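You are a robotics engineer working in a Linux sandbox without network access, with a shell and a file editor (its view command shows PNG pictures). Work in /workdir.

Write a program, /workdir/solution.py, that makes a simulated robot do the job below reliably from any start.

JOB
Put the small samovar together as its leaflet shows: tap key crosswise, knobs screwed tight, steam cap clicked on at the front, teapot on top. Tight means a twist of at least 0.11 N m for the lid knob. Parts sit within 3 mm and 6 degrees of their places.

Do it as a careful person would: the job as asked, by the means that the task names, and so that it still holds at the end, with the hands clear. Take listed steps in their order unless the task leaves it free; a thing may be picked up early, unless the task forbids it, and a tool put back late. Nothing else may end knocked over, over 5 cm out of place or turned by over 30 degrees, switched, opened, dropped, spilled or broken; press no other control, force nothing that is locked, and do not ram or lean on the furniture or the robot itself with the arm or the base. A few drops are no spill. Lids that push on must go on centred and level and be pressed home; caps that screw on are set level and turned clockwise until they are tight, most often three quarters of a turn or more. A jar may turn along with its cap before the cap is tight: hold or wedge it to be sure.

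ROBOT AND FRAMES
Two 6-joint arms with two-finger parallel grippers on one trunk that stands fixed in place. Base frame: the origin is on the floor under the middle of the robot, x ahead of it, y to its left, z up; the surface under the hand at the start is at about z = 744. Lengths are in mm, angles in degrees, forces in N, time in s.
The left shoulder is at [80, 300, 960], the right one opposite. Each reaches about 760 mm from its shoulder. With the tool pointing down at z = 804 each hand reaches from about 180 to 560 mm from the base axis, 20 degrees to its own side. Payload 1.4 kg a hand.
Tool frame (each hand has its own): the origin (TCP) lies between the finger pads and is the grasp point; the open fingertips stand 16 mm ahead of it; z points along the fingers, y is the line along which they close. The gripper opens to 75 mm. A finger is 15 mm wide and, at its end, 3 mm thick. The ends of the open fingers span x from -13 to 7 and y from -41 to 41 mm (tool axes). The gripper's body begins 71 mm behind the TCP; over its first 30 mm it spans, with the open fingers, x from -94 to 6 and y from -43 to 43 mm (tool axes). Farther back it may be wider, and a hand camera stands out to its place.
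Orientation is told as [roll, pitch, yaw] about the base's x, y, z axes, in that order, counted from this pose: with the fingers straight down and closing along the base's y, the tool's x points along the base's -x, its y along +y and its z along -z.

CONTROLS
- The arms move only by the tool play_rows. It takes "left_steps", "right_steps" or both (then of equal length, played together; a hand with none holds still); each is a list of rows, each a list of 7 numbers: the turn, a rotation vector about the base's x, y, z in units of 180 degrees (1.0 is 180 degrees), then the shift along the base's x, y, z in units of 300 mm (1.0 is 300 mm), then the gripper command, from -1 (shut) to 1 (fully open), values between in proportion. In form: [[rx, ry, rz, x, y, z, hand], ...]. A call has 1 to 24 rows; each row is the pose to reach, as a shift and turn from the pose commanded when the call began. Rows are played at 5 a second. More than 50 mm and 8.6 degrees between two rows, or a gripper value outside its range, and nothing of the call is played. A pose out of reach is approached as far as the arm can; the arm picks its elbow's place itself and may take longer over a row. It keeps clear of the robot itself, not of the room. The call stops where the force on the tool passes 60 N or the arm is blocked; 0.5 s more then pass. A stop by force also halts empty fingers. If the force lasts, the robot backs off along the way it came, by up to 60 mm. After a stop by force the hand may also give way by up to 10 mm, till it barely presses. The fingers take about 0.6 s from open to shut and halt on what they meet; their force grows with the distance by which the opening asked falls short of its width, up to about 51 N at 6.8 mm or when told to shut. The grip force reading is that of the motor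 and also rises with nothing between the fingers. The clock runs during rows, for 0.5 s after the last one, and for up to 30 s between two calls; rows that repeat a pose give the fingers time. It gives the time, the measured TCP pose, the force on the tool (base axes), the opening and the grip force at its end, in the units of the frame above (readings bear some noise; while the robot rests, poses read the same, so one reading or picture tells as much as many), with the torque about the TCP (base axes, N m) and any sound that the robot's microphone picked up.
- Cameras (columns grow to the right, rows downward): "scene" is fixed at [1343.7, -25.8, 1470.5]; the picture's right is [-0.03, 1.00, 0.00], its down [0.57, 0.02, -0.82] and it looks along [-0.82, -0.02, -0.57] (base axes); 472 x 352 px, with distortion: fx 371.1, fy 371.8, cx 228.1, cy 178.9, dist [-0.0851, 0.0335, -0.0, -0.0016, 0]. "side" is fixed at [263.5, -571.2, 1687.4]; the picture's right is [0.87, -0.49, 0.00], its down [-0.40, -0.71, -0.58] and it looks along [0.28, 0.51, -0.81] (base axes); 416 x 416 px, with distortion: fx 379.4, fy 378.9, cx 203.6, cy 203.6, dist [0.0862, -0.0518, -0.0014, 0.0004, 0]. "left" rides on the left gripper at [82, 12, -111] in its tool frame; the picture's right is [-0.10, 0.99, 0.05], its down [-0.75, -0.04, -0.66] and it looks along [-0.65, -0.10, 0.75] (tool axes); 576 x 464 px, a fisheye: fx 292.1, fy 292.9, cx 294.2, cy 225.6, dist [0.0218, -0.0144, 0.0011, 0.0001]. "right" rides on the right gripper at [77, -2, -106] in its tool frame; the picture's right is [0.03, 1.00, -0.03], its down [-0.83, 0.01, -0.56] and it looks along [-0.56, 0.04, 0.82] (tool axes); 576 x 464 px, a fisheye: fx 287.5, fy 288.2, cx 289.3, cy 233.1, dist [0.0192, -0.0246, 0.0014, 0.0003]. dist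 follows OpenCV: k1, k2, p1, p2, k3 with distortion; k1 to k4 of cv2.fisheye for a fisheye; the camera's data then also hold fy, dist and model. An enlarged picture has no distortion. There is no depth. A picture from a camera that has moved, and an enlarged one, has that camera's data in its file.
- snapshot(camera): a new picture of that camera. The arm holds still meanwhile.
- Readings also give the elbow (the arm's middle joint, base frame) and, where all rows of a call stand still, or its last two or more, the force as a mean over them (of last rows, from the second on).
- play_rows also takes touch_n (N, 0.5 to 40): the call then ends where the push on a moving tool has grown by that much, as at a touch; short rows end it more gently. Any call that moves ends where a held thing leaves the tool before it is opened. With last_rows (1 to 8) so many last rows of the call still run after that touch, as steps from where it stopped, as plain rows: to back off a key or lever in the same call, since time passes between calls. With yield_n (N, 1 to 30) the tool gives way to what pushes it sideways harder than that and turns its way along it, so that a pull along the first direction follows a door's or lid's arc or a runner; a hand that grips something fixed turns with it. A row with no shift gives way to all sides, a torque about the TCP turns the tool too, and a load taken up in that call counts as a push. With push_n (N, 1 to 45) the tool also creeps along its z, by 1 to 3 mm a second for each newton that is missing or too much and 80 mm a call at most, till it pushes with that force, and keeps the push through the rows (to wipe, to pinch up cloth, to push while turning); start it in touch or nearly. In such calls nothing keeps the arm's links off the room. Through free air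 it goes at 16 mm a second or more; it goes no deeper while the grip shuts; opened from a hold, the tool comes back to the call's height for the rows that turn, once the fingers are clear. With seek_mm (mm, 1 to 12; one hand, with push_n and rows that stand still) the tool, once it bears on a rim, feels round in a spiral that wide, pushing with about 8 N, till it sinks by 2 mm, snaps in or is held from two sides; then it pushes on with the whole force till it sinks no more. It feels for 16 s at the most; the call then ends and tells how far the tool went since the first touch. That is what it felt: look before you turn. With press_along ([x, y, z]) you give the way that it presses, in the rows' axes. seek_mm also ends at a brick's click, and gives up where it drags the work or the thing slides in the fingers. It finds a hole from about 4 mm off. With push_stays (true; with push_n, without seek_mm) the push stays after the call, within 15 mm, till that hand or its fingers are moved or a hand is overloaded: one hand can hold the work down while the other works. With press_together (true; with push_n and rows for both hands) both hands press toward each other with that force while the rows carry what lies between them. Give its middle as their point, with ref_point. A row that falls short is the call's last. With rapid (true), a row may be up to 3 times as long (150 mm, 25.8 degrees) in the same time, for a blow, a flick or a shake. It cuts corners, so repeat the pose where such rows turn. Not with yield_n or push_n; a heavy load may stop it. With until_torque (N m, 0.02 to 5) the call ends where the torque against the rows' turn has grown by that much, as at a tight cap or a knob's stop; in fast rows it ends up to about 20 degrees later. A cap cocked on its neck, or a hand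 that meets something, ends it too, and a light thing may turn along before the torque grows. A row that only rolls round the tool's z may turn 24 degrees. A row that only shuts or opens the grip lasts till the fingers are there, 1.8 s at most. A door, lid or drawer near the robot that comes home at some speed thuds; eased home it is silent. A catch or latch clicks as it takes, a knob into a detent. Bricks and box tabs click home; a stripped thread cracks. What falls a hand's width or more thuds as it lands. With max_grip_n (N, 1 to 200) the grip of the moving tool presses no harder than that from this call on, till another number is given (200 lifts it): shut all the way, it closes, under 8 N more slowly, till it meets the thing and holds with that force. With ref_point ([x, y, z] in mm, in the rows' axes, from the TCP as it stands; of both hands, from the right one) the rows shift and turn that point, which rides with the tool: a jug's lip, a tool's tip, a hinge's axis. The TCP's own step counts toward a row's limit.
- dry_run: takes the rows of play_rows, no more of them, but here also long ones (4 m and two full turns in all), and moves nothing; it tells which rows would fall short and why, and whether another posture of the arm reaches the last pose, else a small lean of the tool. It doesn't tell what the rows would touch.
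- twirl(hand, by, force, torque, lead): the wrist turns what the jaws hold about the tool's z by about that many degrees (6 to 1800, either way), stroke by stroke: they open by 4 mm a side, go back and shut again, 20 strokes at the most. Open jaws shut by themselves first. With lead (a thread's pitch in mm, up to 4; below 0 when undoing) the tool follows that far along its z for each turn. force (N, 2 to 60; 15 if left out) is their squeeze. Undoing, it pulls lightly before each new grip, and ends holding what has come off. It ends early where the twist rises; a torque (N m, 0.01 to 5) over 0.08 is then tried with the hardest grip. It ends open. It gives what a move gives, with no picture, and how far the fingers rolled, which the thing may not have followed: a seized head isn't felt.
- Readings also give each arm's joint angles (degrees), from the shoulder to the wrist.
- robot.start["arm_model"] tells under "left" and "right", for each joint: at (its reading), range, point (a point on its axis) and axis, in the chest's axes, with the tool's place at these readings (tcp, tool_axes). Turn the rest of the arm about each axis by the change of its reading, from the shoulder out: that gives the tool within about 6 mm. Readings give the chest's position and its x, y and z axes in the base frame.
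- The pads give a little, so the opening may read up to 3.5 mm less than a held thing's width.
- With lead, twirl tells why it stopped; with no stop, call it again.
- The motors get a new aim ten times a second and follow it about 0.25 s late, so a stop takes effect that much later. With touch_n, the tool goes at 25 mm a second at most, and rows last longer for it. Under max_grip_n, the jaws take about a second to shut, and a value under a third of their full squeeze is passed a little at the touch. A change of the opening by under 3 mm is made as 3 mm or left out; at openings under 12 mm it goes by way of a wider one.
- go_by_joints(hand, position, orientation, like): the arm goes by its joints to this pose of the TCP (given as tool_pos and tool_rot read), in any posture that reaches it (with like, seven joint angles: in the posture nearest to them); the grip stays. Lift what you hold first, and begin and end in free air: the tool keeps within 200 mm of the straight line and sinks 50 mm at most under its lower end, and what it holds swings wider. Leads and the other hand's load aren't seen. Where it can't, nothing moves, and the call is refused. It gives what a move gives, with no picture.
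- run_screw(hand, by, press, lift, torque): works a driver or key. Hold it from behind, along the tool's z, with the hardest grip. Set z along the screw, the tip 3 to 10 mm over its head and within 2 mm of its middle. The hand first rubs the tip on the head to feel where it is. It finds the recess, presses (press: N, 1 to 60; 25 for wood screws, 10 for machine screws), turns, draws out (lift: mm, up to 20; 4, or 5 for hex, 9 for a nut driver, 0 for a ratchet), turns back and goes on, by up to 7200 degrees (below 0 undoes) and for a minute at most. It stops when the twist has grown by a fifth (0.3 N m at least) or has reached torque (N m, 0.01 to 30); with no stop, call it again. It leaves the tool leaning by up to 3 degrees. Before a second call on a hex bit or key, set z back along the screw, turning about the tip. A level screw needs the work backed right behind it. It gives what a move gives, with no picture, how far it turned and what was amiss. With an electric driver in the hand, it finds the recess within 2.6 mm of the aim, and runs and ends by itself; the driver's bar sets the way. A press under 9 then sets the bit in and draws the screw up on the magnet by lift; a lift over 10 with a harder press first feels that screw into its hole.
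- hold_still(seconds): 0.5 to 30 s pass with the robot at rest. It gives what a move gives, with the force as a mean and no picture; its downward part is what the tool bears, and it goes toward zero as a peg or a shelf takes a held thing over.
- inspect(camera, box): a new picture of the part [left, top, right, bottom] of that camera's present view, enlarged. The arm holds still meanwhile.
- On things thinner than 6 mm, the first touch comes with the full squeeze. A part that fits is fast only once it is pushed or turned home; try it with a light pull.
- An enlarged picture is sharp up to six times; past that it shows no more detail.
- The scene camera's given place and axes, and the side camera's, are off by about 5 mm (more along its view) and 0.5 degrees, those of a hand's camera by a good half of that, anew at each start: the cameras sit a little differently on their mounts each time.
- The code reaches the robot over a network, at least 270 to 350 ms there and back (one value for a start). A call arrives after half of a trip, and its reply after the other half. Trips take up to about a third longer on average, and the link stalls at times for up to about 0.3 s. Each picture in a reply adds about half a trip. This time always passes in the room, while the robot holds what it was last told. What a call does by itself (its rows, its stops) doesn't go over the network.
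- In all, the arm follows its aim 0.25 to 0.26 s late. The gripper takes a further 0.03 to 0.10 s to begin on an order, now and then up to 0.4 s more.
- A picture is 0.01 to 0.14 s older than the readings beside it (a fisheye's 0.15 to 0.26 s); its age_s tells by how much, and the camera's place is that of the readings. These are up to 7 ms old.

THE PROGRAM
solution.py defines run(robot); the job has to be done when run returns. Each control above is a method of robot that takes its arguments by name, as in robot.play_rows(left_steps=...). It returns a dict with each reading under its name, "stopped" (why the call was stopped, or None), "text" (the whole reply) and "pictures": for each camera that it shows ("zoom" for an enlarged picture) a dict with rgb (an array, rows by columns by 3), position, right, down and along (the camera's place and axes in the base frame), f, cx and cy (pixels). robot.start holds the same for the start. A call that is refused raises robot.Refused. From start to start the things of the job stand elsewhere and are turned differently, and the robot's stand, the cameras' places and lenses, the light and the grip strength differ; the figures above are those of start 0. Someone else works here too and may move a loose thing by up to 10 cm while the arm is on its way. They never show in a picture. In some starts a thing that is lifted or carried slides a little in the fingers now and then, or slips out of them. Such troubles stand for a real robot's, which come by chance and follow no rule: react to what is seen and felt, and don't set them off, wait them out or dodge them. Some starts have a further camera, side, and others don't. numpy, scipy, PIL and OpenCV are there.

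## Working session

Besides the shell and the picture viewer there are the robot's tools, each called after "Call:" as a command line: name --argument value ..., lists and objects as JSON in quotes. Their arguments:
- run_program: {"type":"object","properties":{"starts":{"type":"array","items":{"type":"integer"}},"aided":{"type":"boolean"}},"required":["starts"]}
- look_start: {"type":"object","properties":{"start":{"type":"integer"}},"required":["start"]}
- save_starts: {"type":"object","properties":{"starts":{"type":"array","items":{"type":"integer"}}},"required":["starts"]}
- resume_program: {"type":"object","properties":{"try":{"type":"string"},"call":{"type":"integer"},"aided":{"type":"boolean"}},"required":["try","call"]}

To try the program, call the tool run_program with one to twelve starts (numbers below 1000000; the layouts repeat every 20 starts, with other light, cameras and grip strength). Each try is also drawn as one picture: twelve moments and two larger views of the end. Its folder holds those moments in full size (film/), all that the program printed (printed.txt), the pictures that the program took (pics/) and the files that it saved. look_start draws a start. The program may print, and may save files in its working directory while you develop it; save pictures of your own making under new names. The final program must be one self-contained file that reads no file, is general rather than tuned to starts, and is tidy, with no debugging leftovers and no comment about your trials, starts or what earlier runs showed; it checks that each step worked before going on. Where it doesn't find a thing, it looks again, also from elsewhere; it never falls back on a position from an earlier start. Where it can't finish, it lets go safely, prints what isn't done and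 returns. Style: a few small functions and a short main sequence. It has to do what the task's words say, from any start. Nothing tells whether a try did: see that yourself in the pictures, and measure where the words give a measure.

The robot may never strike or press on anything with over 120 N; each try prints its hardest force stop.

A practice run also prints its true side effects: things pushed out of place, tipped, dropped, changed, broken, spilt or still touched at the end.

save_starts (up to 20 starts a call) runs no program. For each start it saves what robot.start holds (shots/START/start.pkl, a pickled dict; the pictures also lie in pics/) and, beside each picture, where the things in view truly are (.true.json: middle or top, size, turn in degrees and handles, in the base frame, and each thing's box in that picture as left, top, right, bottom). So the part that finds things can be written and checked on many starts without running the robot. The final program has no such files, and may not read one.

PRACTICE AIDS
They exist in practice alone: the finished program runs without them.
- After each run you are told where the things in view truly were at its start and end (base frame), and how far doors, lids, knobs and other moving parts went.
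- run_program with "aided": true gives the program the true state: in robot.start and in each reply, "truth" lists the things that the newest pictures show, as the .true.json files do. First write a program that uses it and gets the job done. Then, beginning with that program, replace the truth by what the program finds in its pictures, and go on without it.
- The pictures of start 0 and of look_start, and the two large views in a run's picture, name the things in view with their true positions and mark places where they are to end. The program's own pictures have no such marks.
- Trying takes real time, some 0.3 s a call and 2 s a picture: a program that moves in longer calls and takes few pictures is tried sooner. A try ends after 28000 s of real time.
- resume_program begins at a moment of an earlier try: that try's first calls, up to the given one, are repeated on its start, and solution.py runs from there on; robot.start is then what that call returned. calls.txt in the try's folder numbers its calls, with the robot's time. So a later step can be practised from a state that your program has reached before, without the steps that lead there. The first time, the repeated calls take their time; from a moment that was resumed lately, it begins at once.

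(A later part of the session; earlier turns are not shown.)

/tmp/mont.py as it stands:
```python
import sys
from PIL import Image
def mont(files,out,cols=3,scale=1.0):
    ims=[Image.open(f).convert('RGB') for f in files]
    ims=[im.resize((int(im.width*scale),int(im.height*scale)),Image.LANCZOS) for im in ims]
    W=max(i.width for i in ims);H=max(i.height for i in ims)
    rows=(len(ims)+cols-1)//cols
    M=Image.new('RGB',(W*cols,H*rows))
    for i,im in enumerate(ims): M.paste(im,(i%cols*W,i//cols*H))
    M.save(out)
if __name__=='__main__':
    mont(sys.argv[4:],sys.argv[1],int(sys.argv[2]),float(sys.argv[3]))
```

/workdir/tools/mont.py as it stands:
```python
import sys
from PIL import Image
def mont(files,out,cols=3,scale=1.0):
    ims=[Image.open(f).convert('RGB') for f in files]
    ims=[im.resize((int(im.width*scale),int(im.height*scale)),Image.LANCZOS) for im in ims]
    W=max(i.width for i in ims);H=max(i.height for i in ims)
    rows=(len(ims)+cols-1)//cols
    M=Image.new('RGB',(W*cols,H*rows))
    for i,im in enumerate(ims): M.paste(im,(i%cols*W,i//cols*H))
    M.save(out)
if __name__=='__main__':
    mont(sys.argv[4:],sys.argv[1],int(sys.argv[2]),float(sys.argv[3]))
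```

Call:
run_program --starts '[0]'

```text
start 0: the program ran to its end; ended at 76 s after 57 calls; force stops 0; side effects: none; picture: runs/005_start0/film.png
truly, at the start (base frame, mm): small samovar middle [527.0, -11.0, 843.0], turned -101.0 degrees; tap key middle [468.0, 226.0, 781.0], turned -64.0 degrees; small samovar lid middle [633.0, 226.0, 769.0], turned 46.0 degrees; samovar crown middle [596.0, -220.0, 772.0], turned 166.0 degrees; spotted teapot middle [445.0, -308.0, 783.0], turned 128.0 degrees; spotted teapot lid middle [536.0, -271.0, 768.0], turned 12.0 degrees; lid knob middle [537.0, 381.0, 764.0], turned 166.0 degrees; lid knob middle [503.0, 326.0, 764.0], turned 84.0 degrees; steam cap middle [367.0, -210.0, 762.0], turned 10.0 degrees; teapot board middle [466.0, -268.0, 750.0], turned -94.0 degrees; samovar lid board middle [570.0, 275.0, 759.0], turned -109.0 degrees; orange t-shirt middle [518.0, -563.0, 775.0], its own corners (two of the hem, then the upper outer ends) [[512.0, -642.0, 745.0], [514.0, -569.0, 745.0], [623.0, -529.0, 745.0], [434.0, -606.0, 745.0]], the middle of its top edge [553.0, -483.0, 749.0], 21% lying open
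truly, at the end (base frame, mm): small samovar middle [527.0, -11.0, 843.0], turned -101.0 degrees; tap key middle [468.0, 226.0, 781.0], turned -64.0 degrees; small samovar lid middle [633.0, 226.0, 769.0], turned 46.0 degrees; samovar crown middle [596.0, -220.0, 772.0], turned 166.0 degrees; spotted teapot middle [445.0, -308.0, 783.0], turned 128.0 degrees; spotted teapot lid middle [536.0, -271.0, 768.0], turned 12.0 degrees; lid knob middle [537.0, 381.0, 764.0], turned 166.0 degrees; lid knob middle [503.0, 326.0, 764.0], turned 84.0 degrees; steam cap middle [367.0, -210.0, 762.0], turned 10.0 degrees; teapot board middle [466.0, -268.0, 750.0], turned -94.0 degrees; samovar lid board middle [570.0, 275.0, 759.0], turned -109.0 degrees; orange t-shirt middle [518.0, -563.0, 775.0], its own corners (two of the hem, then the upper outer ends) [[512.0, -642.0, 745.0], [514.0, -569.0, 745.0], [623.0, -529.0, 745.0], [434.0, -606.0, 745.0]], the middle of its top edge [553.0, -483.0, 749.0], 21% lying open
[385.6, 196.7, 939.4] [-0.6, -0.4, -0.5] [1.4, -0.2, -1.0] [-0.01, -0.02, -0.06] [15.5, 24.7, 0.0, 83.7, 71.1, 89.5, 14.9] [] None 1.24
[  0. 100.   0.] [0. 0. 0.] -> 55.5 [386.8, 293.9, 937.3] [-0.3, 0.3, -0.3] [-1.4, -1.3, -0.7] [-0.01, 0.04, 0.1] [0.8, 22.5, 0.0, 87.2, 70.5, 89.7, 0.6] [] None 1.29
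[0. 0. 0.] [  0. -30.   0.] -> 57.1 [387.8, 295.0, 939.1] [0.1, -30.0, -0.6] [2.2, -0.3, 1.2] [-0.02, 0.1, 0.0] [1.0, -4.4, 0.0, 120.5, 33.9, 90.2, 0.3] [] None 1.58
[0. 0. 0.] [ 0. 30.  0.] -> 58.8 [385.7, 295.2, 940.3] [-0.4, -0.1, -0.4] [-7.0, 0.1, -2.4] [0.07, -0.05, -0.04] [0.6, 21.8, 0.0, 87.5, 70.5, 89.6, 0.2] [] None 1.21
[0. 0. 0.] [ 0.  0. 60.] -> 61.2 [386.8, 295.0, 938.5] [-0.1, -0.1, 59.2] [3.5, 0.1, 0.4] [0.03, 0.02, -0.04] [-5.4, 17.6, 0.0, 93.6, 68.6, 90.0, 53.8] [] None 1.93
[0. 0. 0.] [  0.   0. -60.] -> 63.7 [386.0, 295.9, 939.4] [-0.2, 0.0, -0.3] [-6.9, 0.0, -2.8] [-0.04, -0.07, 0.12] [0.6, 22.0, 0.0, 87.5, 70.5, 89.8, 0.3] [] None 1.96
1.64259672164917 taken dict_keys(['stopped', 'text', 'taken', 'pictures'])
1.3087801933288574 2.71 times; it has an f, cx and cy of its own {'position': array([ 303.9,  309.6, 1050. ]), 'right': array([ 0.1031,  0.9932, -0.0534]), 'down': array([ 0.7473, -0.0419,  0.6632]), 'along': array([ 0.6565, -0.1083, -0.7465]), 'f': 791.9, 'cx': 269.6, 'cy': 289.6, 'age_s': 0.196, 'rgb': (576, 576, 3)}
7.470515489578247 time_s: 75.7
left_tool_pos: [386.4, 295.8, 939.5]
left_tool_rot: [-0.2, -0.2, -0.2]
left_force: [-1.5, 0.0, 0.1]
left_mean force: [-1.36, 0.39, -0.45]
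left_moment: [0.02, -0.03, 0.0]
left_opening: 75.0
left_grip_force: 0.1
left_joint angles: [0.6, 22.0, 0.0, 87.5, 70.4, 89.8, 0.4]
left_elbow: [178.9, 298.8, 1205.0]
right_tool_pos: [397.2, -299.4, 882.3]
right_tool_rot: [-0.2, 0.3, 0.4]
right_force: [0.0, 0.0, 0.2]
right_mean force: [-0.01, 0.1, -0.02]
right_moment: [0.01, 0.0, 0.03]
right_opening: 75.0
right_grip_force: 0.1
right_joint angles: [0.3, 27.2, 0.0, 93.2, 59.9, 90.2, -0.1]
right_elbow: [200.9, -299.1, 1194.9]
chest position: [-0.1, -0.1, 960.1]
chest axes: [[1.0, 0.0, 0.0], [0.0, 1.0, 0.0], [0.0, 0.0, 1.0]]
{'stopped': None, 'text': 'left hand would fall short: row 1 (row 1: joint 4 at its end (1 is at the shoulder); short by 197.0 mm and 0.0 degrees; no clear posture reaches the last pose from here)', 'left hand would fall short': 'row 1 (row 1: joint 4 at its end (1 is at the shoulder); short by 197.0 mm and 0.0 degrees; no clear posture reaches the last pose from here)', 'pictures': {}}
```

```bash
cd /workdir; cat runs/005*/printed.txt
```

```text
/workdir/runs/005_start0 True 2
[0. 0. 0.] [0. 0. 0.] -> 0.9 [397.8, 298.0, 883.6] [-0.3, 0.0, -0.5] [-0.7, 0.3, -0.5] [0.02, 0.01, 0.01] [0.2, 27.0, 0.0, 93.2, 59.8, 89.7, -0.3] [] None 0.67
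time_s: 0.9
left_tool_pos: [397.8, 298.0, 883.6]
left_tool_rot: [-0.3, 0.0, -0.5]
left_force: [-0.7, 0.3, -0.5]
left_mean force: [0.0, -0.13, -0.37]
left_moment: [0.02, 0.01, 0.01]
left_opening: 75.0
left_grip_force: 0.0
left_joint angles: [0.2, 27.0, 0.0, 93.2, 59.8, 89.7, -0.3]
left_elbow: [200.0, 299.0, 1195.0]
right_tool_pos: [397.2, -299.4, 882.3]
right_tool_rot: [-0.2, 0.3, 0.4]
right_force: [-0.3, -0.1, -0.1]
right_mean force: [-0.3, 0.09, 0.05]
right_moment: [-0.01, 0.01, 0.0]
right_opening: 75.0
right_grip_force: 0.0
right_joint angles: [0.3, 27.2, 0.0, 93.2, 59.9, 90.2, -0.1]
right_elbow: [200.9, -299.1, 1194.9]
left joints allow a turn about the tool's z of: [120.0, -120.0]
chest position: [-0.1, -0.1, 960.1]
chest axes: [[1.0, 0.0, 0.0], [0.0, 1.0, 0.0], [0.0, 0.0, 1.0]]
dict_keys(['stopped', 'text', 'time_s', 'left_tool_pos', 'left_tool_rot', 'left_force', 'left_mean force', 'left_moment', 'left_opening', 'left_grip_force', 'left_joint angles', 'left_elbow', 'right_tool_pos', 'right_tool_rot', 'right_force', 'right_mean force', 'right_moment', 'right_opening', 'right_grip_force', 'right_joint angles', 'right_elbow', "left joints allow a turn about the tool's z of", 'chest position', 'chest axes', 'pictures'])
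[ 0.  0. 60.] [0. 0. 0.] -> 2.2 [396.6, 298.3, 941.5] [-0.3, 0.4, -0.5] [-5.9, -0.2, -2.1] [0.02, -0.06, 0.03] [0.2, 24.9, 0.0, 83.0, 72.5, 89.7, -0.3] [] None 0.82
[1.5 0.  0. ] [0. 0. 0.] -> 3.2 [398.9, 297.9, 943.6] [-0.3, 0.0, -0.5] [-1.4, -0.3, -0.8] [0.0, -0.06, 0.03] [0.2, 24.9, 0.0, 82.4, 72.7, 89.7, -0.3] [] None 0.67
[1.5 0.  0. ] [0. 0. 0.] -> 4.3 [400.7, 298.5, 944.4] [-0.3, -0.2, -0.5] [-2.8, 0.0, -0.9] [-0.01, -0.04, 0.0] [0.2, 25.1, 0.0, 81.9, 72.8, 89.7, -0.3] [] None 0.67
[1.5 0.  0. ] [0. 0. 0.] -> 5.4 [401.7, 298.0, 945.0] [-0.3, -0.2, -0.5] [-5.7, -0.1, -2.6] [0.0, -0.05, 0.04] [0.2, 25.4, 0.0, 81.4, 73.0, 89.7, -0.3] [] None 0.73
[1.5 0.  0. ] [0. 0. 0.] -> 6.5 [403.2, 298.5, 944.2] [-0.3, -0.3, -0.5] [-4.4, -1.0, -1.9] [0.03, -0.02, 0.02] [0.1, 25.6, 0.0, 81.1, 72.9, 89.7, -0.3] [] None 0.96
[1.5 0.  0. ] [0. 0. 0.] -> 7.6 [405.4, 298.1, 943.8] [-0.3, -0.3, -0.5] [-2.3, -0.5, 0.0] [0.0, -0.03, -0.01] [0.2, 26.1, 0.0, 80.6, 73.1, 89.7, -0.3] [] None 0.68
[1.5 0.  0. ] [0. 0. 0.] -> 8.7 [406.4, 298.0, 944.4] [-0.3, -0.3, -0.5] [-1.9, -0.7, -1.4] [0.0, -0.05, 0.01] [0.2, 26.4, 0.0, 80.0, 73.3, 89.7, -0.3] [] None 0.80
[-1.5 -0.  -0. ] [0. 0. 0.] -> 9.8 [406.1, 298.3, 944.2] [-0.3, -0.3, -0.5] [3.8, -0.2, 2.3] [-0.03, -0.02, -0.01] [0.2, 26.3, 0.0, 80.2, 73.2, 89.7, -0.3] [] None 0.79
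[-1.5 -0.  -0. ] [0. 0. 0.] -> 10.8 [403.2, 297.8, 941.6] [-0.3, 0.4, -0.5] [2.6, -0.4, 0.2] [0.02, -0.01, -0.06] [0.2, 26.3, 0.0, 80.9, 73.2, 89.7, -0.3] [] None 0.78
[-1.5 -0.  -0. ] [0. 0. 0.] -> 12.1 [402.1, 298.6, 942.0] [-0.3, 0.3, -0.5] [3.9, 0.2, 0.2] [-0.01, 0.01, 0.05] [0.1, 26.0, 0.0, 81.2, 73.1, 89.7, -0.3] [] None 1.07
[-1.5 -0.  -0. ] [0. 0. 0.] -> 13.1 [401.0, 298.9, 942.6] [-0.3, 0.2, -0.4] [9.6, -0.5, 0.9] [-0.03, 0.11, 0.04] [0.1, 25.6, 0.0, 81.6, 73.0, 89.7, -0.3] [] None 0.81
[-1.5 -0.  -0. ] [0. 0. 0.] -> 14.2 [399.3, 297.9, 942.7] [-0.3, 0.4, -0.5] [2.2, 0.6, -0.2] [-0.01, 0.04, 0.0] [0.2, 25.4, 0.0, 82.0, 73.0, 89.7, -0.3] [] None 0.82
[-1.5 -0.  -0. ] [0. 0. 0.] -> 15.3 [398.0, 298.3, 942.4] [-0.3, 0.3, -0.5] [6.6, 0.3, 1.1] [-0.01, 0.02, 0.02] [0.2, 25.1, 0.0, 82.4, 72.8, 89.7, -0.3] [] None 0.80
[-1.5 -0.  -0. ] [0. 0. 0.] -> 16.4 [396.7, 298.0, 942.9] [-0.3, 0.3, -0.5] [3.5, -0.2, 2.4] [-0.01, 0.07, -0.03] [0.2, 24.7, 0.0, 82.8, 72.8, 89.7, -0.3] [] None 0.79
[-1.5 -0.  -0. ] [0. 0. 0.] -> 17.5 [394.4, 297.8, 942.2] [-0.3, 0.4, -0.5] [1.6, -0.6, -0.1] [-0.01, 0.02, 0.03] [0.2, 24.3, 0.0, 83.5, 72.6, 89.7, -0.3] [] None 1.12
[0.  1.5 0. ] [0. 0. 0.] -> 18.6 [394.5, 298.9, 942.8] [-0.3, 0.4, -0.5] [2.6, 0.0, -0.2] [-0.02, 0.02, -0.01] [0.1, 24.3, 0.0, 83.5, 72.6, 89.7, -0.4] [] None 0.81
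[0.  1.5 0. ] [0. 0. 0.] -> 19.6 [394.1, 300.6, 942.2] [-0.3, 0.5, -0.4] [-0.2, -0.8, 0.2] [-0.04, -0.01, 0.05] [-0.2, 24.3, 0.0, 83.7, 72.6, 89.7, -0.6] [] None 0.75
[0.  1.5 0. ] [0. 0. 0.] -> 20.7 [394.2, 301.7, 942.1] [-0.3, 0.5, -0.4] [-0.4, -0.9, -1.1] [-0.01, 0.01, 0.03] [-0.3, 24.3, 0.0, 83.7, 72.5, 89.7, -0.7] [] None 0.99
[0.  1.5 0. ] [0. 0. 0.] -> 21.8 [394.2, 303.6, 942.2] [-0.3, 0.5, -0.3] [0.4, -0.2, -1.4] [0.03, 0.03, 0.01] [-0.6, 24.3, 0.0, 83.7, 72.5, 89.7, -1.0] [] None 0.81
[0.  1.5 0. ] [0. 0. 0.] -> 22.8 [393.7, 305.0, 942.7] [-0.3, 0.5, -0.4] [0.5, -1.3, -0.7] [-0.02, 0.02, 0.01] [-0.9, 24.2, 0.0, 83.7, 72.5, 89.7, -1.2] [] None 1.00
[0.  1.5 0. ] [0. 0. 0.] -> 23.9 [394.1, 307.0, 942.4] [-0.3, 0.4, -0.4] [0.9, 0.1, -0.1] [0.01, 0.02, 0.02] [-1.1, 24.2, 0.0, 83.7, 72.4, 89.7, -1.5] [] None 0.75
[-0.  -1.5 -0. ] [0. 0. 0.] -> 25.0 [394.1, 306.5, 942.4] [-0.3, 0.4, -0.4] [0.8, -0.8, 0.5] [0.01, 0.03, 0.02] [-1.1, 24.2, 0.0, 83.7, 72.5, 89.7, -1.5] [] None 0.77
[-0.  -1.5 -0. ] [0. 0. 0.] -> 26.0 [394.0, 305.2, 942.6] [-0.3, 0.4, -0.5] [0.6, 0.9, -1.0] [0.01, -0.01, -0.02] [-0.9, 24.2, 0.0, 83.7, 72.5, 89.7, -1.4] [] None 0.76
[-0.  -1.5 -0. ] [0. 0. 0.] -> 27.1 [394.2, 304.2, 942.6] [-0.3, 0.3, -0.6] [0.8, 0.9, -0.7] [-0.01, 0.02, -0.01] [-0.7, 24.2, 0.0, 83.7, 72.4, 89.7, -1.3] [] None 0.79
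[-0.  -1.5 -0. ] [0. 0. 0.] -> 28.2 [394.4, 302.1, 942.4] [-0.3, 0.3, -0.6] [0.0, -0.1, -0.8] [0.04, -0.01, -0.05] [-0.4, 24.2, 0.0, 83.7, 72.4, 89.7, -1.0] [] None 1.10
[-0.  -1.5 -0. ] [0. 0. 0.] -> 29.3 [394.1, 300.6, 942.5] [-0.3, 0.4, -0.5] [-2.0, 1.0, -0.2] [0.0, 0.01, -0.06] [-0.2, 24.2, 0.0, 83.7, 72.5, 89.7, -0.7] [] None 0.77
[-0.  -1.5 -0. ] [0. 0. 0.] -> 30.4 [394.3, 299.0, 942.4] [-0.3, 0.4, -0.6] [0.8, 1.4, 0.3] [0.01, 0.0, -0.03] [0.1, 24.2, 0.0, 83.8, 72.4, 89.7, -0.4] [] None 0.75
[-0.  -1.5 -0. ] [0. 0. 0.] -> 31.5 [394.3, 296.7, 942.5] [-0.3, 0.4, -0.6] [1.8, 1.0, 0.4] [-0.02, -0.01, -0.03] [0.4, 24.2, 0.0, 83.8, 72.4, 89.7, -0.2] [] None 0.81
[-0.  -1.5 -0. ] [0. 0. 0.] -> 32.6 [394.2, 295.9, 942.2] [-0.3, 0.4, -0.6] [1.9, 0.4, 0.7] [-0.04, 0.02, -0.01] [0.6, 24.2, 0.0, 83.7, 72.4, 89.7, 0.0] [] None 0.74
[0.  0.  1.5] [0. 0. 0.] -> 33.7 [393.7, 296.2, 942.2] [-0.3, 0.5, -0.6] [-7.0, -0.2, -2.2] [0.0, -0.04, -0.03] [0.5, 24.3, 0.0, 83.7, 72.5, 89.7, -0.1] [] None 0.92
[0.  0.  1.5] [0. 0. 0.] -> 34.8 [393.5, 296.0, 943.1] [-0.3, 0.5, -0.6] [0.9, 1.2, -1.1] [-0.01, -0.06, 0.0] [0.5, 24.1, 0.0, 83.7, 72.7, 89.7, 0.0] [] None 0.75
[0.  0.  1.5] [0. 0. 0.] -> 35.8 [393.9, 295.9, 945.1] [-0.3, 0.4, -0.6] [-0.8, 1.0, -1.1] [-0.03, -0.02, -0.07] [0.5, 24.1, 0.0, 83.2, 73.1, 89.7, 0.0] [] None 0.76
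[0.  0.  1.5] [0. 0. 0.] -> 36.9 [394.3, 296.0, 946.7] [-0.3, 0.3, -0.6] [-1.2, -0.2, -1.7] [-0.03, -0.03, -0.04] [0.5, 24.1, 0.0, 82.9, 73.4, 89.7, 0.0] [] None 0.77
[0.  0.  1.5] [0. 0. 0.] -> 37.9 [394.0, 296.1, 947.8] [-0.3, 0.4, -0.6] [-7.4, 0.4, -3.6] [-0.02, -0.02, -0.01] [0.5, 24.2, 0.0, 82.6, 73.7, 89.7, -0.1] [] None 0.75
[0.  0.  1.5] [0. 0. 0.] -> 39.0 [394.8, 296.1, 951.0] [-0.3, 0.2, -0.6] [-0.3, 1.3, -1.1] [0.0, -0.05, 0.02] [0.5, 24.1, 0.0, 81.9, 74.2, 89.7, -0.1] [] None 0.99
[-0.  -0.  -1.5] [0. 0. 0.] -> 40.1 [395.0, 295.8, 950.7] [-0.3, 0.1, -0.6] [4.2, 0.8, 0.4] [-0.03, 0.03, -0.04] [0.6, 24.1, 0.0, 82.0, 74.1, 89.7, 0.0] [] None 0.79
[-0.  -0.  -1.5] [0. 0. 0.] -> 41.1 [395.6, 295.8, 949.7] [-0.3, 0.1, -0.6] [4.2, 0.8, 1.2] [-0.01, 0.08, -0.03] [0.6, 24.1, 0.0, 82.1, 73.9, 89.7, 0.0] [] None 0.78
[-0.  -0.  -1.5] [0. 0. 0.] -> 42.2 [394.4, 296.0, 948.0] [-0.3, 0.3, -0.6] [4.8, -0.7, 1.2] [-0.03, 0.06, -0.03] [0.6, 24.1, 0.0, 82.6, 73.6, 89.7, 0.0] [] None 0.87
[-0.  -0.  -1.5] [0. 0. 0.] -> 43.3 [394.2, 296.0, 945.9] [-0.3, 0.3, -0.6] [1.7, -0.6, 0.5] [-0.01, 0.0, -0.03] [0.5, 24.1, 0.0, 83.0, 73.2, 89.7, 0.0] [] None 0.78
[-0.  -0.  -1.5] [0. 0. 0.] -> 44.5 [394.8, 296.0, 945.8] [-0.3, 0.2, -0.6] [4.3, -0.4, 0.1] [-0.01, 0.02, -0.03] [0.5, 24.1, 0.0, 83.1, 73.0, 89.7, -0.1] [] None 1.16
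[-0.  -0.  -1.5] [0. 0. 0.] -> 45.5 [394.9, 296.0, 943.7] [-0.3, 0.2, -0.6] [3.4, 0.5, 1.6] [0.01, 0.04, -0.05] [0.6, 24.1, 0.0, 83.5, 72.6, 89.7, 0.0] [] None 0.76
[-0.  -0.  -1.5] [0. 0. 0.] -> 46.6 [394.9, 295.6, 942.0] [-0.3, 0.1, -0.6] [2.3, 0.4, 2.1] [0.01, 0.09, -0.06] [0.6, 24.2, 0.0, 83.8, 72.2, 89.7, 0.0] [] None 0.78
[-0.  -0.  -1.5] [0. 0. 0.] -> 47.7 [394.7, 296.0, 940.6] [-0.3, 0.2, -0.6] [1.1, -0.5, 0.0] [0.01, 0.05, -0.01] [0.5, 24.1, 0.0, 84.2, 71.8, 89.7, 0.0] [] None 0.82
[100.   0.   0.] [0. 0. 0.] -> 49.3 [487.1, 296.8, 941.6] [-0.3, -0.4, -0.6] [-12.6, 0.8, -4.0] [-0.03, -0.08, -0.04] [0.4, 50.3, 0.0, 41.3, 88.1, 89.7, -0.2] [] None 1.29
[0. 0. 0.] [0. 0. 0.] -> 50.4 [487.4, 296.8, 941.8] [-0.3, -0.5, -0.6] [-3.3, 0.2, -1.7] [0.05, -0.07, -0.01] [0.4, 50.2, 0.0, 41.3, 88.0, 89.7, -0.2] [] None 1.03
[-100.    0.    0.] [0. 0. 0.] -> 52.1 [387.5, 295.9, 937.0] [-0.3, 0.2, -0.6] [9.0, -0.7, 1.7] [0.02, 0.09, -0.04] [0.6, 22.7, 0.0, 87.1, 70.4, 89.7, 0.0] [] None 1.19
[   0. -100.    0.] [0. 0. 0.] -> 53.7 [385.6, 196.7, 939.4] [-0.6, -0.4, -0.5] [1.4, -0.2, -1.0] [-0.01, -0.02, -0.06] [15.5, 24.7, 0.0, 83.7, 71.1, 89.5, 14.9] [] None 1.24
[  0. 100.   0.] [0. 0. 0.] -> 55.5 [386.8, 293.9, 937.3] [-0.3, 0.3, -0.3] [-1.4, -1.3, -0.7] [-0.01, 0.04, 0.1] [0.8, 22.5, 0.0, 87.2, 70.5, 89.7, 0.6] [] None 1.29
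[0. 0. 0.] [  0. -30.   0.] -> 57.1 [387.8, 295.0, 939.1] [0.1, -30.0, -0.6] [2.2, -0.3, 1.2] [-0.02, 0.1, 0.0] [1.0, -4.4, 0.0, 120.5, 33.9, 90.2, 0.3] [] None 1.58
[0. 0. 0.] [ 0. 30.  0.] -> 58.8 [385.7, 295.2, 940.3] [-0.4, -0.1, -0.4] [-7.0, 0.1, -2.4] [0.07, -0.05, -0.04] [0.6, 21.8, 0.0, 87.5, 70.5, 89.6, 0.2] [] None 1.21
[0. 0. 0.] [ 0.  0. 60.] -> 61.2 [386.8, 295.0, 938.5] [-0.1, -0.1, 59.2] [3.5, 0.1, 0.4] [0.03, 0.02, -0.04] [-5.4, 17.6, 0.0, 93.6, 68.6, 90.0, 53.8] [] None 1.93
[0. 0. 0.] [  0.   0. -60.] -> 63.7 [386.0, 295.9, 939.4] [-0.2, 0.0, -0.3] [-6.9, 0.0, -2.8] [-0.04, -0.07, 0.12] [0.6, 22.0, 0.0, 87.5, 70.5, 89.8, 0.3] [] None 1.96
1.64259672164917 taken dict_keys(['stopped', 'text', 'taken', 'pictures'])
1.3087801933288574 2.71 times; it has an f, cx and cy of its own {'position': array([ 303.9,  309.6, 1050. ]), 'right': array([ 0.1031,  0.9932, -0.0534]), 'down': array([ 0.7473, -0.0419,  0.6632]), 'along': array([ 0.6565, -0.1083, -0.7465]), 'f': 791.9, 'cx': 269.6, 'cy': 289.6, 'age_s': 0.196, 'rgb': (576, 576, 3)}
7.470515489578247 time_s: 75.7
left_tool_pos: [386.4, 295.8, 939.5]
left_tool_rot: [-0.2, -0.2, -0.2]
left_force: [-1.5, 0.0, 0.1]
left_mean force: [-1.36, 0.39, -0.45]
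left_moment: [0.02, -0.03, 0.0]
left_opening: 75.0
left_grip_force: 0.1
left_joint angles: [0.6, 22.0, 0.0, 87.5, 70.4, 89.8, 0.4]
left_elbow: [178.9, 298.8, 1205.0]
right_tool_pos: [397.2, -299.4, 882.3]
right_tool_rot: [-0.2, 0.3, 0.4]
right_force: [0.0, 0.0, 0.2]
right_mean force: [-0.01, 0.1, -0.02]
right_moment: [0.01, 0.0, 0.03]
right_opening: 75.0
right_grip_force: 0.1
right_joint angles: [0.3, 27.2, 0.0, 93.2, 59.9, 90.2, -0.1]
right_elbow: [200.9, -299.1, 1194.9]
chest position: [-0.1, -0.1, 960.1]
chest axes: [[1.0, 0.0, 0.0], [0.0, 1.0, 0.0], [0.0, 0.0, 1.0]]
{'stopped': None, 'text': 'left hand would fall short: row 1 (row 1: joint 4 at its end (1 is at the shoulder); short by 197.0 mm and 0.0 degrees; no clear posture reaches the last pose from here)', 'left hand would fall short': 'row 1 (row 1: joint 4 at its end (1 is at the shoulder); short by 197.0 mm and 0.0 degrees; no clear posture reaches the last pose from here)', 'pictures': {}}
```

```bash
mkdir -p /workdir/dev; cd /workdir; cat > dev/lib.py <<'E'
import numpy as np, cv2, pickle, time
from scipy.spatial.transform import Rotation as Ro
R0=np.diag([-1.,1,-1])
def rot(v): return Ro.from_rotvec(np.radians(v)).as_matrix()
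def rvec(R): return np.degrees(Ro.from_matrix(R).as_rotvec())
def tool_R(rpy): return Ro.from_euler('xyz',rpy,degrees=True).as_matrix()@R0
def orient(az,tilt): return rot([0,0,az])@rot([0,-tilt,0])@R0
def pose(R,p):
    T=np.eye(4);T[:3,:3]=R;T[:3,3]=p;return T
def inv(T): return pose(T[:3,:3].T,-T[:3,:3].T@T[:3,3])
def app(T,P): return np.asarray(P,float)@T[:3,:3].T+T[:3,3]
class Cam:
    def __init__(s,d):
        s.d=d; s.rgb=d.get('rgb')
        R=np.array([d['right'],d['down'],d['along']],float).T
        u,_,v=np.linalg.svd(R); s.T=pose(u@v,d['position'])
        s.f=np.array([d['f'],d.get('fy',d['f'])]); s.c=np.array([d['cx'],d['cy']])
        s.model=d.get('model'); s.k=np.array(d.get('dist',[0]*5),float)
    def pix(s,Q):
        Q=np.asarray(Q,float)
        x,y,z=Q[...,0],Q[...,1],Q[...,2]
        if s.model=='fisheye':
            r=np.hypot(x,y)+1e-9; t=np.arctan2(r,z); t2=t*t; k=s.k
            g=t*(1+t2*(k[0]+t2*(k[1]+t2*(k[2]+t2*k[3]))))/r
            u,v=x*g,y*g
        else:
            z=np.maximum(z,1e-3);u,v=x/z,y/z
            if s.model=='radial':
                k=s.k; r2=u*u+v*v; g=1+r2*(k[0]+r2*(k[1]+r2*k[4]))
                u,v=u*g+2*k[2]*u*v+k[3]*(r2+2*u*u),v*g+k[2]*(r2+2*v*v)+2*k[3]*u*v
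        return np.stack([u,v],-1)*s.f+s.c
    def project(s,P,T=None): return s.pix(app(inv(s.T if T is None else T),P))
    def rays(s,uv):
        q=((np.asarray(uv,float)-s.c)/s.f).reshape(-1,2)
        if s.model=='fisheye':
            r=np.hypot(*q.T)+1e-9;t=r.copy();k=s.k
            for _ in range(10): t2=t*t; t=r/(1+t2*(k[0]+t2*(k[1]+t2*(k[2]+t2*k[3]))))
            d=np.c_[q*(np.sin(t)/r)[:,None],np.cos(t)]
        else:
            if s.model=='radial': q=cv2.undistortPoints(q[:,None],np.eye(3),s.k)[:,0]
            d=np.c_[q,np.ones(len(q))]; d/=np.linalg.norm(d,axis=1)[:,None]
        return d
    def on_plane(s,uv,z):
        d=s.rays(uv)@s.T[:3,:3].T; return s.T[:3,3]+d*((z-s.T[2,3])/d[:,2])[:,None]
def ik(hand,T):
    sg=1 if hand=='left' else -1
    x,z,p=T[:3,0],T[:3,2],T[:3,3]
    w=p-44*x-166.3*z-[60,300*sg,960]
    a=np.arctan2(w[1],w[0]); e=np.array([np.cos(a),np.sin(a),0]); n=np.array([-e[1],e[0],0])
    side=np.arcsin(np.clip(z@n,-1,1)); pit=np.arctan2(-z[2],z@e)
    u=e*np.cos(pit)-np.array([0,0,np.sin(pit)])
    w5=w-74*u; r,h=w5@e-20,w5[2]; D=np.hypot(r,h)
    c=(D*D-264**2-252.2**2)/(2*264*252.2)
    if abs(c)>1: return None
    el=np.arccos(c); up=np.arctan2(h,r)+np.arctan2(252.2*np.sin(el),264+252.2*np.cos(el))
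    a6=np.cross(u,n)*-1
    roll=np.arctan2(np.cross(-a6,x)@z,-a6@x)
    q2=90-np.degrees(up); q4=np.degrees(el)+13.76; q5=np.degrees(pit)+90-q2-q4
    return np.array([-sg*np.degrees(a),q2,q4,q5,90+sg*np.degrees(side),-sg*np.degrees(roll)])
def margin(hand,T):
    q=ik(hand,T)
    if q is None: return -99
    lo=np.array([-148,-88,20,-88,2,-118]);hi=np.array([173,118,175,88,178,118])
    return min((q-lo).min(),(hi-q).min())
class Bot:
    def __init__(s,robot):
        s.r=robot; s.st=robot.start; s.grip={'left':1.,'right':1.}; s.log=[]
        s.truth=robot.start.get('truth')
        s.mount={}
        for h in ('left','right'):
            if h in robot.start.get('pictures',{}):
                s.mount[h]=inv(s.T(h))@Cam(robot.start['pictures'][h]).T
        s.full={k:Cam(v) for k,v in robot.start.get('pictures',{}).items()}
    def T(s,h): return pose(tool_R(s.st[h+'_tool_rot']),s.st[h+'_tool_pos'])
    def path(s,h,Ts,grip=None,step=40,turn=8,hold=0,**k):
        if grip is not None: s.grip[h]=grip
        A=s.T(h); seq=[]
        for B in Ts:
            rv=rvec(B[:3,:3]@A[:3,:3].T); d=B[:3,3]-A[:3,3]
            n=int(max(1,np.ceil(np.linalg.norm(d)/step),np.ceil(np.linalg.norm(rv)/turn)))
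            seq+=[pose(rot(rv*i/n)@A[:3,:3],A[:3,3]+d*i/n) for i in range(1,n+1)]; A=B
        seq+=[seq[-1]]*hold
        A=s.T(h)
        for i in range(0,len(seq),20):
            rows=[[*map(float,rvec(B[:3,:3]@A[:3,:3].T)/180),*map(float,(B[:3,3]-A[:3,3])/300),float(s.grip[h])] for B in seq[i:i+20]]
            s.st=s.r.play_rows(**{h+'_steps':rows},**k); A=seq[i:i+20][-1]
            if s.st['stopped']: print('stopped',s.st['stopped']); break
        return s.st
    def go(s,h,T,fine=0,**k):
        s.path(h,[T],**k)
        for _ in range(fine):
            if np.linalg.norm(s.T(h)[:3,3]-T[:3,3])>.7: s.path(h,[T])
        return s.st
    def cam(s,c):
        C=Cam(s.full[c].d)
        if c in s.mount: C.T=s.T(c)@s.mount[c]
        return C
    def keep(s,name,r,key,cam):
        d=r['pictures'][key]
        if 'truth' in r: s.truth=r['truth']
        s.log.append(dict(name=name,cam=cam,pic=d,st={k:v for k,v in s.st.items() if k not in('pictures','arm_model')},truth=r.get('truth')))
        return Cam(d)
    def snap(s,c,name=''): return s.keep(name,s.r.snapshot(camera=c),c,c)
    def zoom(s,c,p,rad,name=''):
        C=s.cam(c); p=np.array(p,float)
        P=p+rad*np.r_[C.T[:3,:2].T,-C.T[:3,:2].T]; uv=C.project(P)
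        H,W=C.rgb.shape[:2]
        box=[int(max(0,uv[:,0].min())),int(max(0,uv[:,1].min())),int(min(W,uv[:,0].max()+1)),int(min(H,uv[:,1].max()+1))]
        try: r=s.r.inspect(camera=c,box=box)
        except s.r.Refused as e: print('refused',name,box,e); return None
        Z=s.keep(name,r,'zoom',c); s.log[-1]['box']=box; return Z
    def save(s): pickle.dump(s.log,open('log.pkl','wb'))
E
cat > /tmp/a.py <<'E'
import sys; sys.path.insert(0,'/workdir/dev')
from lib import *
for i in (0,1,5,6):
    s=pickle.load(open(f'/workdir/shots/{i}/start.pkl','rb'))
    for h in ('left','right'):
        T=pose(tool_R(s[h+'_tool_rot']),s[h+'_tool_pos'])
        print(np.round(ik(h,T),1),s[h+'_joint angles'], np.round((inv(T)@Cam(s['pictures'][h]).T)[:3,3],1))
print(ik('left',pose(tool_R([-0.1, -0.1, 59.2]),[386.8, 295.0, 938.5])),[-5.4, 17.6, 0.0, 93.6, 68.6, 90.0, 53.8])
print(ik('left',pose(tool_R([0.1, -30.0, -0.6]),[387.8, 295.0, 939.1])),[1.0, -4.4, 0.0, 120.5, 33.9, 90.2, 0.3])
for i in range(20):
    s=pickle.load(open(f'/workdir/shots/{i}/start.pkl','rb'))
    o=[]
    for h in ('left','right'):
        T=pose(tool_R(s[h+'_tool_rot']),s[h+'_tool_pos']);M=inv(T)@Cam(s['pictures'][h]).T
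        o+=[np.round(M[:3,3]),np.round(M[:3,2],2),s['pictures'][h]['f']]
    print(*o)
E
python3 /tmp/a.py
```

```text
[  0.2  27.   93.2  59.8  89.7 179.7] [0.2, 27.0, 0.0, 93.2, 59.8, 89.7, -0.3] [  82.4   13.3 -110.7]
[  0.2  27.2  93.2  59.9  90.2 179.8] [0.2, 27.2, 0.0, 93.2, 59.9, 90.2, -0.1] [  76.9   -1.  -105.3]
[  23.7    4.    88.9   87.    89.9 -156.4] [23.7, 4.0, 0.0, 88.9, 87.0, 89.9, 23.5] [  81.     5.8 -107. ]
[-1.000e-01  2.720e+01  9.310e+01  5.930e+01  9.020e+01  1.798e+02] [-0.1, 27.2, 0.0, 93.1, 59.2, 90.2, -0.2] [  82.6  -11.7 -106. ]
[  0.3   4.9  88.5  86.7  90.3 179.9] [0.2, 4.8, 0.0, 88.6, 86.7, 90.3, -0.2] [  82.8    5.2 -110.9]
[-49.7   3.8  89.7  85.8  90.3 130.5] [-49.7, 3.7, 0.0, 89.8, 85.7, 90.3, -49.5] [  86.4  -11.8 -107.9]
[  38.5    6.3   86.5   87.2   89.6 -141.6] [38.6, 6.3, 0.0, 86.6, 87.2, 89.6, 38.5] [  80.2   10.7 -109.2]
[ -0.3  27.1  93.3  59.9  90.3 179.8] [-0.2, 27.1, 0.0, 93.3, 59.9, 90.3, -0.2] [  78.9   -8.4 -108.6]
[  -5.35275166   17.68563328   93.51203838   68.66258964   90.02175057
 -126.15286545] [-5.4, 17.6, 0.0, 93.6, 68.6, 90.0, 53.8]
[   0.97630533   -4.46573756  120.58756155   33.8792799    90.28815003
 -179.67410649] [1.0, -4.4, 0.0, 120.5, 33.9, 90.2, 0.3]
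[  82.   13. -111.] [-0.66 -0.1   0.75] 292.1 [  77.   -1. -105.] [-0.56  0.04  0.82] 287.5
[  81.    6. -107.] [-0.63 -0.1   0.77] 280.7 [  83.  -12. -106.] [-0.58  0.    0.81] 281.2
[  83.   11. -111.] [-0.57  0.    0.82] 287.9 [  80.   -5. -106.] [-0.67  0.01  0.75] 274.8
[  89.    7. -111.] [-0.54 -0.12  0.83] 289.2 [  87.   -9. -109.] [-0.62  0.13  0.77] 301.0
[  81.    8. -108.] [-0.57 -0.07  0.82] 285.0 [  81.  -10. -110.] [-0.6  -0.01  0.8 ] 259.7
[  83.    5. -111.] [-0.57 -0.06  0.82] 266.6 [  86.  -12. -108.] [-0.56  0.07  0.83] 278.3
[  80.   11. -109.] [-0.57 -0.1   0.81] 301.3 [  79.   -8. -109.] [-0.6   0.11  0.79] 268.6
[  88.    7. -110.] [-0.64 -0.1   0.76] 275.8 [  86.   -8. -110.] [-0.57  0.01  0.82] 290.8
[  86.    6. -111.] [-0.57 -0.05  0.82] 276.3 [  90.   -7. -110.] [-0.63  0.07  0.77] 267.3
[  89.    9. -111.] [-0.63 -0.03  0.77] 288.3 [  84.  -10. -106.] [-0.65  0.12  0.75] 286.5
[  78.   13. -108.] [-0.66 -0.02  0.75] 282.1 [  86.  -10. -108.] [-0.64  0.02  0.77] 280.8
[  80.    4. -110.] [-0.67 -0.03  0.74] 289.8 [  88.   -4. -111.] [-0.57  0.01  0.82] 278.5
[  80.   10. -106.] [-0.56 -0.02  0.83] 296.8 [  79.   -9. -107.] [-0.58  0.11  0.81] 273.7
[  79.    6. -109.] [-0.62 -0.05  0.78] 277.8 [  80.   -3. -105.] [-0.64  0.07  0.77] 272.5
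[  76.   11. -105.] [-0.55 -0.09  0.83] 295.5 [  85.   -1. -107.] [-0.63  0.11  0.77] 295.3
[  87.   10. -111.] [-0.58 -0.05  0.82] 297.0 [  78.  -10. -107.] [-0.6   0.11  0.79] 273.7
[  88.    6. -108.] [-0.54 -0.    0.84] 269.5 [  83.   -6. -106.] [-0.66  0.03  0.75] 275.5
[  80.    8. -108.] [-0.61 -0.09  0.78] 287.6 [  81.   -8. -105.] [-0.64  0.09  0.76] 290.7
[  81.   15. -108.] [-0.53 -0.09  0.84] 283.1 [  85.  -12. -109.] [-0.61  0.04  0.79] 283.3
[  82.   14. -106.] [-0.62 -0.1   0.78] 289.1 [  82.   -5. -105.] [-0.57 -0.    0.82] 291.9
```

```bash
cd /workdir; sed -i 's/roll=np.arctan2(np.cross(-a6,x)@z,-a6@x)/roll=np.arctan2(np.cross(a6,x)@z,a6@x)/' dev/lib.py; python3 /tmp/a.py | head -12; cat > solution.py <<'E'
import sys; sys.path.insert(0,'/workdir/dev')
from lib import *
def run(robot):
    b=Bot(robot)
    b.path('left',[pose(orient(0,0),[330,300,1000]),pose(orient(0,0),[300,150,1010])])
    b.path('right',[pose(orient(0,0),[330,-300,1000]),pose(orient(90,45),[330,-130,1020])])
    b.snap('right'); b.zoom('right',[310,150,1080],140,'g0'); b.zoom('scene',[310,150,1100],150,'g1')
    b.go('left',pose(orient(0,0),[300,150,1010]),grip=-1,hold=3)
    b.zoom('right',[300,150,1040],60,'g2'); b.snap('left')
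    b.go('left',pose(orient(-90,0),[330,150,1010]),grip=-0.4)
    b.zoom('right',[330,150,1080],140,'g3'); b.zoom('scene',[330,150,1100],150,'g4');b.zoom('right',[330,150,1040],60,'g5')
    b.snap('left')
    b.go('left',pose(orient(90,0),[330,150,1010]),grip=1)
    b.zoom('right',[330,150,1080],140,'g6'); b.zoom('scene',[330,150,1100],150,'g7');b.zoom('side',[330,150,1100],150,'g8')
    b.save()
E
```

```text
[ 0.2 27.  93.2 59.8 89.7 -0.3] [0.2, 27.0, 0.0, 93.2, 59.8, 89.7, -0.3] [  82.4   13.3 -110.7]
[ 0.2 27.2 93.2 59.9 90.2 -0.2] [0.2, 27.2, 0.0, 93.2, 59.9, 90.2, -0.1] [  76.9   -1.  -105.3]
[23.7  4.  88.9 87.  89.9 23.6] [23.7, 4.0, 0.0, 88.9, 87.0, 89.9, 23.5] [  81.     5.8 -107. ]
[-0.1 27.2 93.1 59.3 90.2 -0.2] [-0.1, 27.2, 0.0, 93.1, 59.2, 90.2, -0.2] [  82.6  -11.7 -106. ]
[ 0.3  4.9 88.5 86.7 90.3 -0.1] [0.2, 4.8, 0.0, 88.6, 86.7, 90.3, -0.2] [  82.8    5.2 -110.9]
[-49.7   3.8  89.7  85.8  90.3 -49.5] [-49.7, 3.7, 0.0, 89.8, 85.7, 90.3, -49.5] [  86.4  -11.8 -107.9]
[38.5  6.3 86.5 87.2 89.6 38.4] [38.6, 6.3, 0.0, 86.6, 87.2, 89.6, 38.5] [  80.2   10.7 -109.2]
[-0.3 27.1 93.3 59.9 90.3 -0.2] [-0.2, 27.1, 0.0, 93.3, 59.9, 90.3, -0.2] [  78.9   -8.4 -108.6]
[-5.35275166 17.68563328 93.51203838 68.66258964 90.02175057 53.84713455] [-5.4, 17.6, 0.0, 93.6, 68.6, 90.0, 53.8]
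[  0.97630533  -4.46573756 120.58756155  33.8792799   90.28815003
   0.32589351] [1.0, -4.4, 0.0, 120.5, 33.9, 90.2, 0.3]
[  82.   13. -111.] [-0.66 -0.1   0.75] 292.1 [  77.   -1. -105.] [-0.56  0.04  0.82] 287.5
```

Call:
run_program --starts '[0]'

```text
start 0: the program ran to its end; ended at 25 s after 18 calls; force stops 0; side effects: none; picture: runs/006_start0/film.png
truly, at the start (base frame, mm): small samovar middle [527.0, -11.0, 843.0], turned -101.0 degrees; tap key middle [468.0, 226.0, 781.0], turned -64.0 degrees; small samovar lid middle [633.0, 226.0, 769.0], turned 46.0 degrees; samovar crown middle [596.0, -220.0, 772.0], turned 166.0 degrees; spotted teapot middle [445.0, -308.0, 783.0], turned 128.0 degrees; spotted teapot lid middle [536.0, -271.0, 768.0], turned 12.0 degrees; lid knob middle [537.0, 381.0, 764.0], turned 166.0 degrees; lid knob middle [503.0, 326.0, 764.0], turned 84.0 degrees; steam cap middle [367.0, -210.0, 762.0], turned 10.0 degrees; teapot board middle [466.0, -268.0, 750.0], turned -94.0 degrees; samovar lid board middle [570.0, 275.0, 759.0], turned -109.0 degrees; orange t-shirt middle [518.0, -563.0, 775.0], its own corners (two of the hem, then the upper outer ends) [[512.0, -642.0, 745.0], [514.0, -569.0, 745.0], [623.0, -529.0, 745.0], [434.0, -606.0, 745.0]], the middle of its top edge [553.0, -483.0, 749.0], 21% lying open
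truly, at the end (base frame, mm): small samovar middle [527.0, -11.0, 843.0], turned -101.0 degrees; tap key middle [468.0, 226.0, 781.0], turned -64.0 degrees; small samovar lid middle [633.0, 226.0, 769.0], turned 46.0 degrees; samovar crown middle [596.0, -220.0, 772.0], turned 166.0 degrees; spotted teapot middle [445.0, -308.0, 783.0], turned 128.0 degrees; spotted teapot lid middle [536.0, -271.0, 768.0], turned 12.0 degrees; lid knob middle [537.0, 381.0, 764.0], turned 166.0 degrees; lid knob middle [503.0, 326.0, 764.0], turned 84.0 degrees; steam cap middle [367.0, -210.0, 762.0], turned 10.0 degrees; teapot board middle [466.0, -268.0, 750.0], turned -94.0 degrees; samovar lid board middle [570.0, 275.0, 759.0], turned -109.0 degrees
```

```bash
cd /workdir; cat runs/006*/printed.txt; ls runs/006*/pics; python3 tools/mont.py /tmp/o.png 4 0.85 $(ls runs/006*/pics/*.png | grep -v 000_)
```

```text
000_left.json
000_left.png
000_right.json
000_right.png
000_scene.json
000_scene.png
000_side.json
000_side.png
004_right.json
004_right.png
005_zoom.json
005_zoom.png
006_zoom.json
006_zoom.png
008_zoom.json
008_zoom.png
009_left.json
009_left.png
012_zoom.json
012_zoom.png
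013_zoom.json
013_zoom.png
014_zoom.json
014_zoom.png
015_left.json
015_left.png
019_zoom.json
019_zoom.png
020_zoom.json
020_zoom.png
021_zoom.json
021_zoom.png
```

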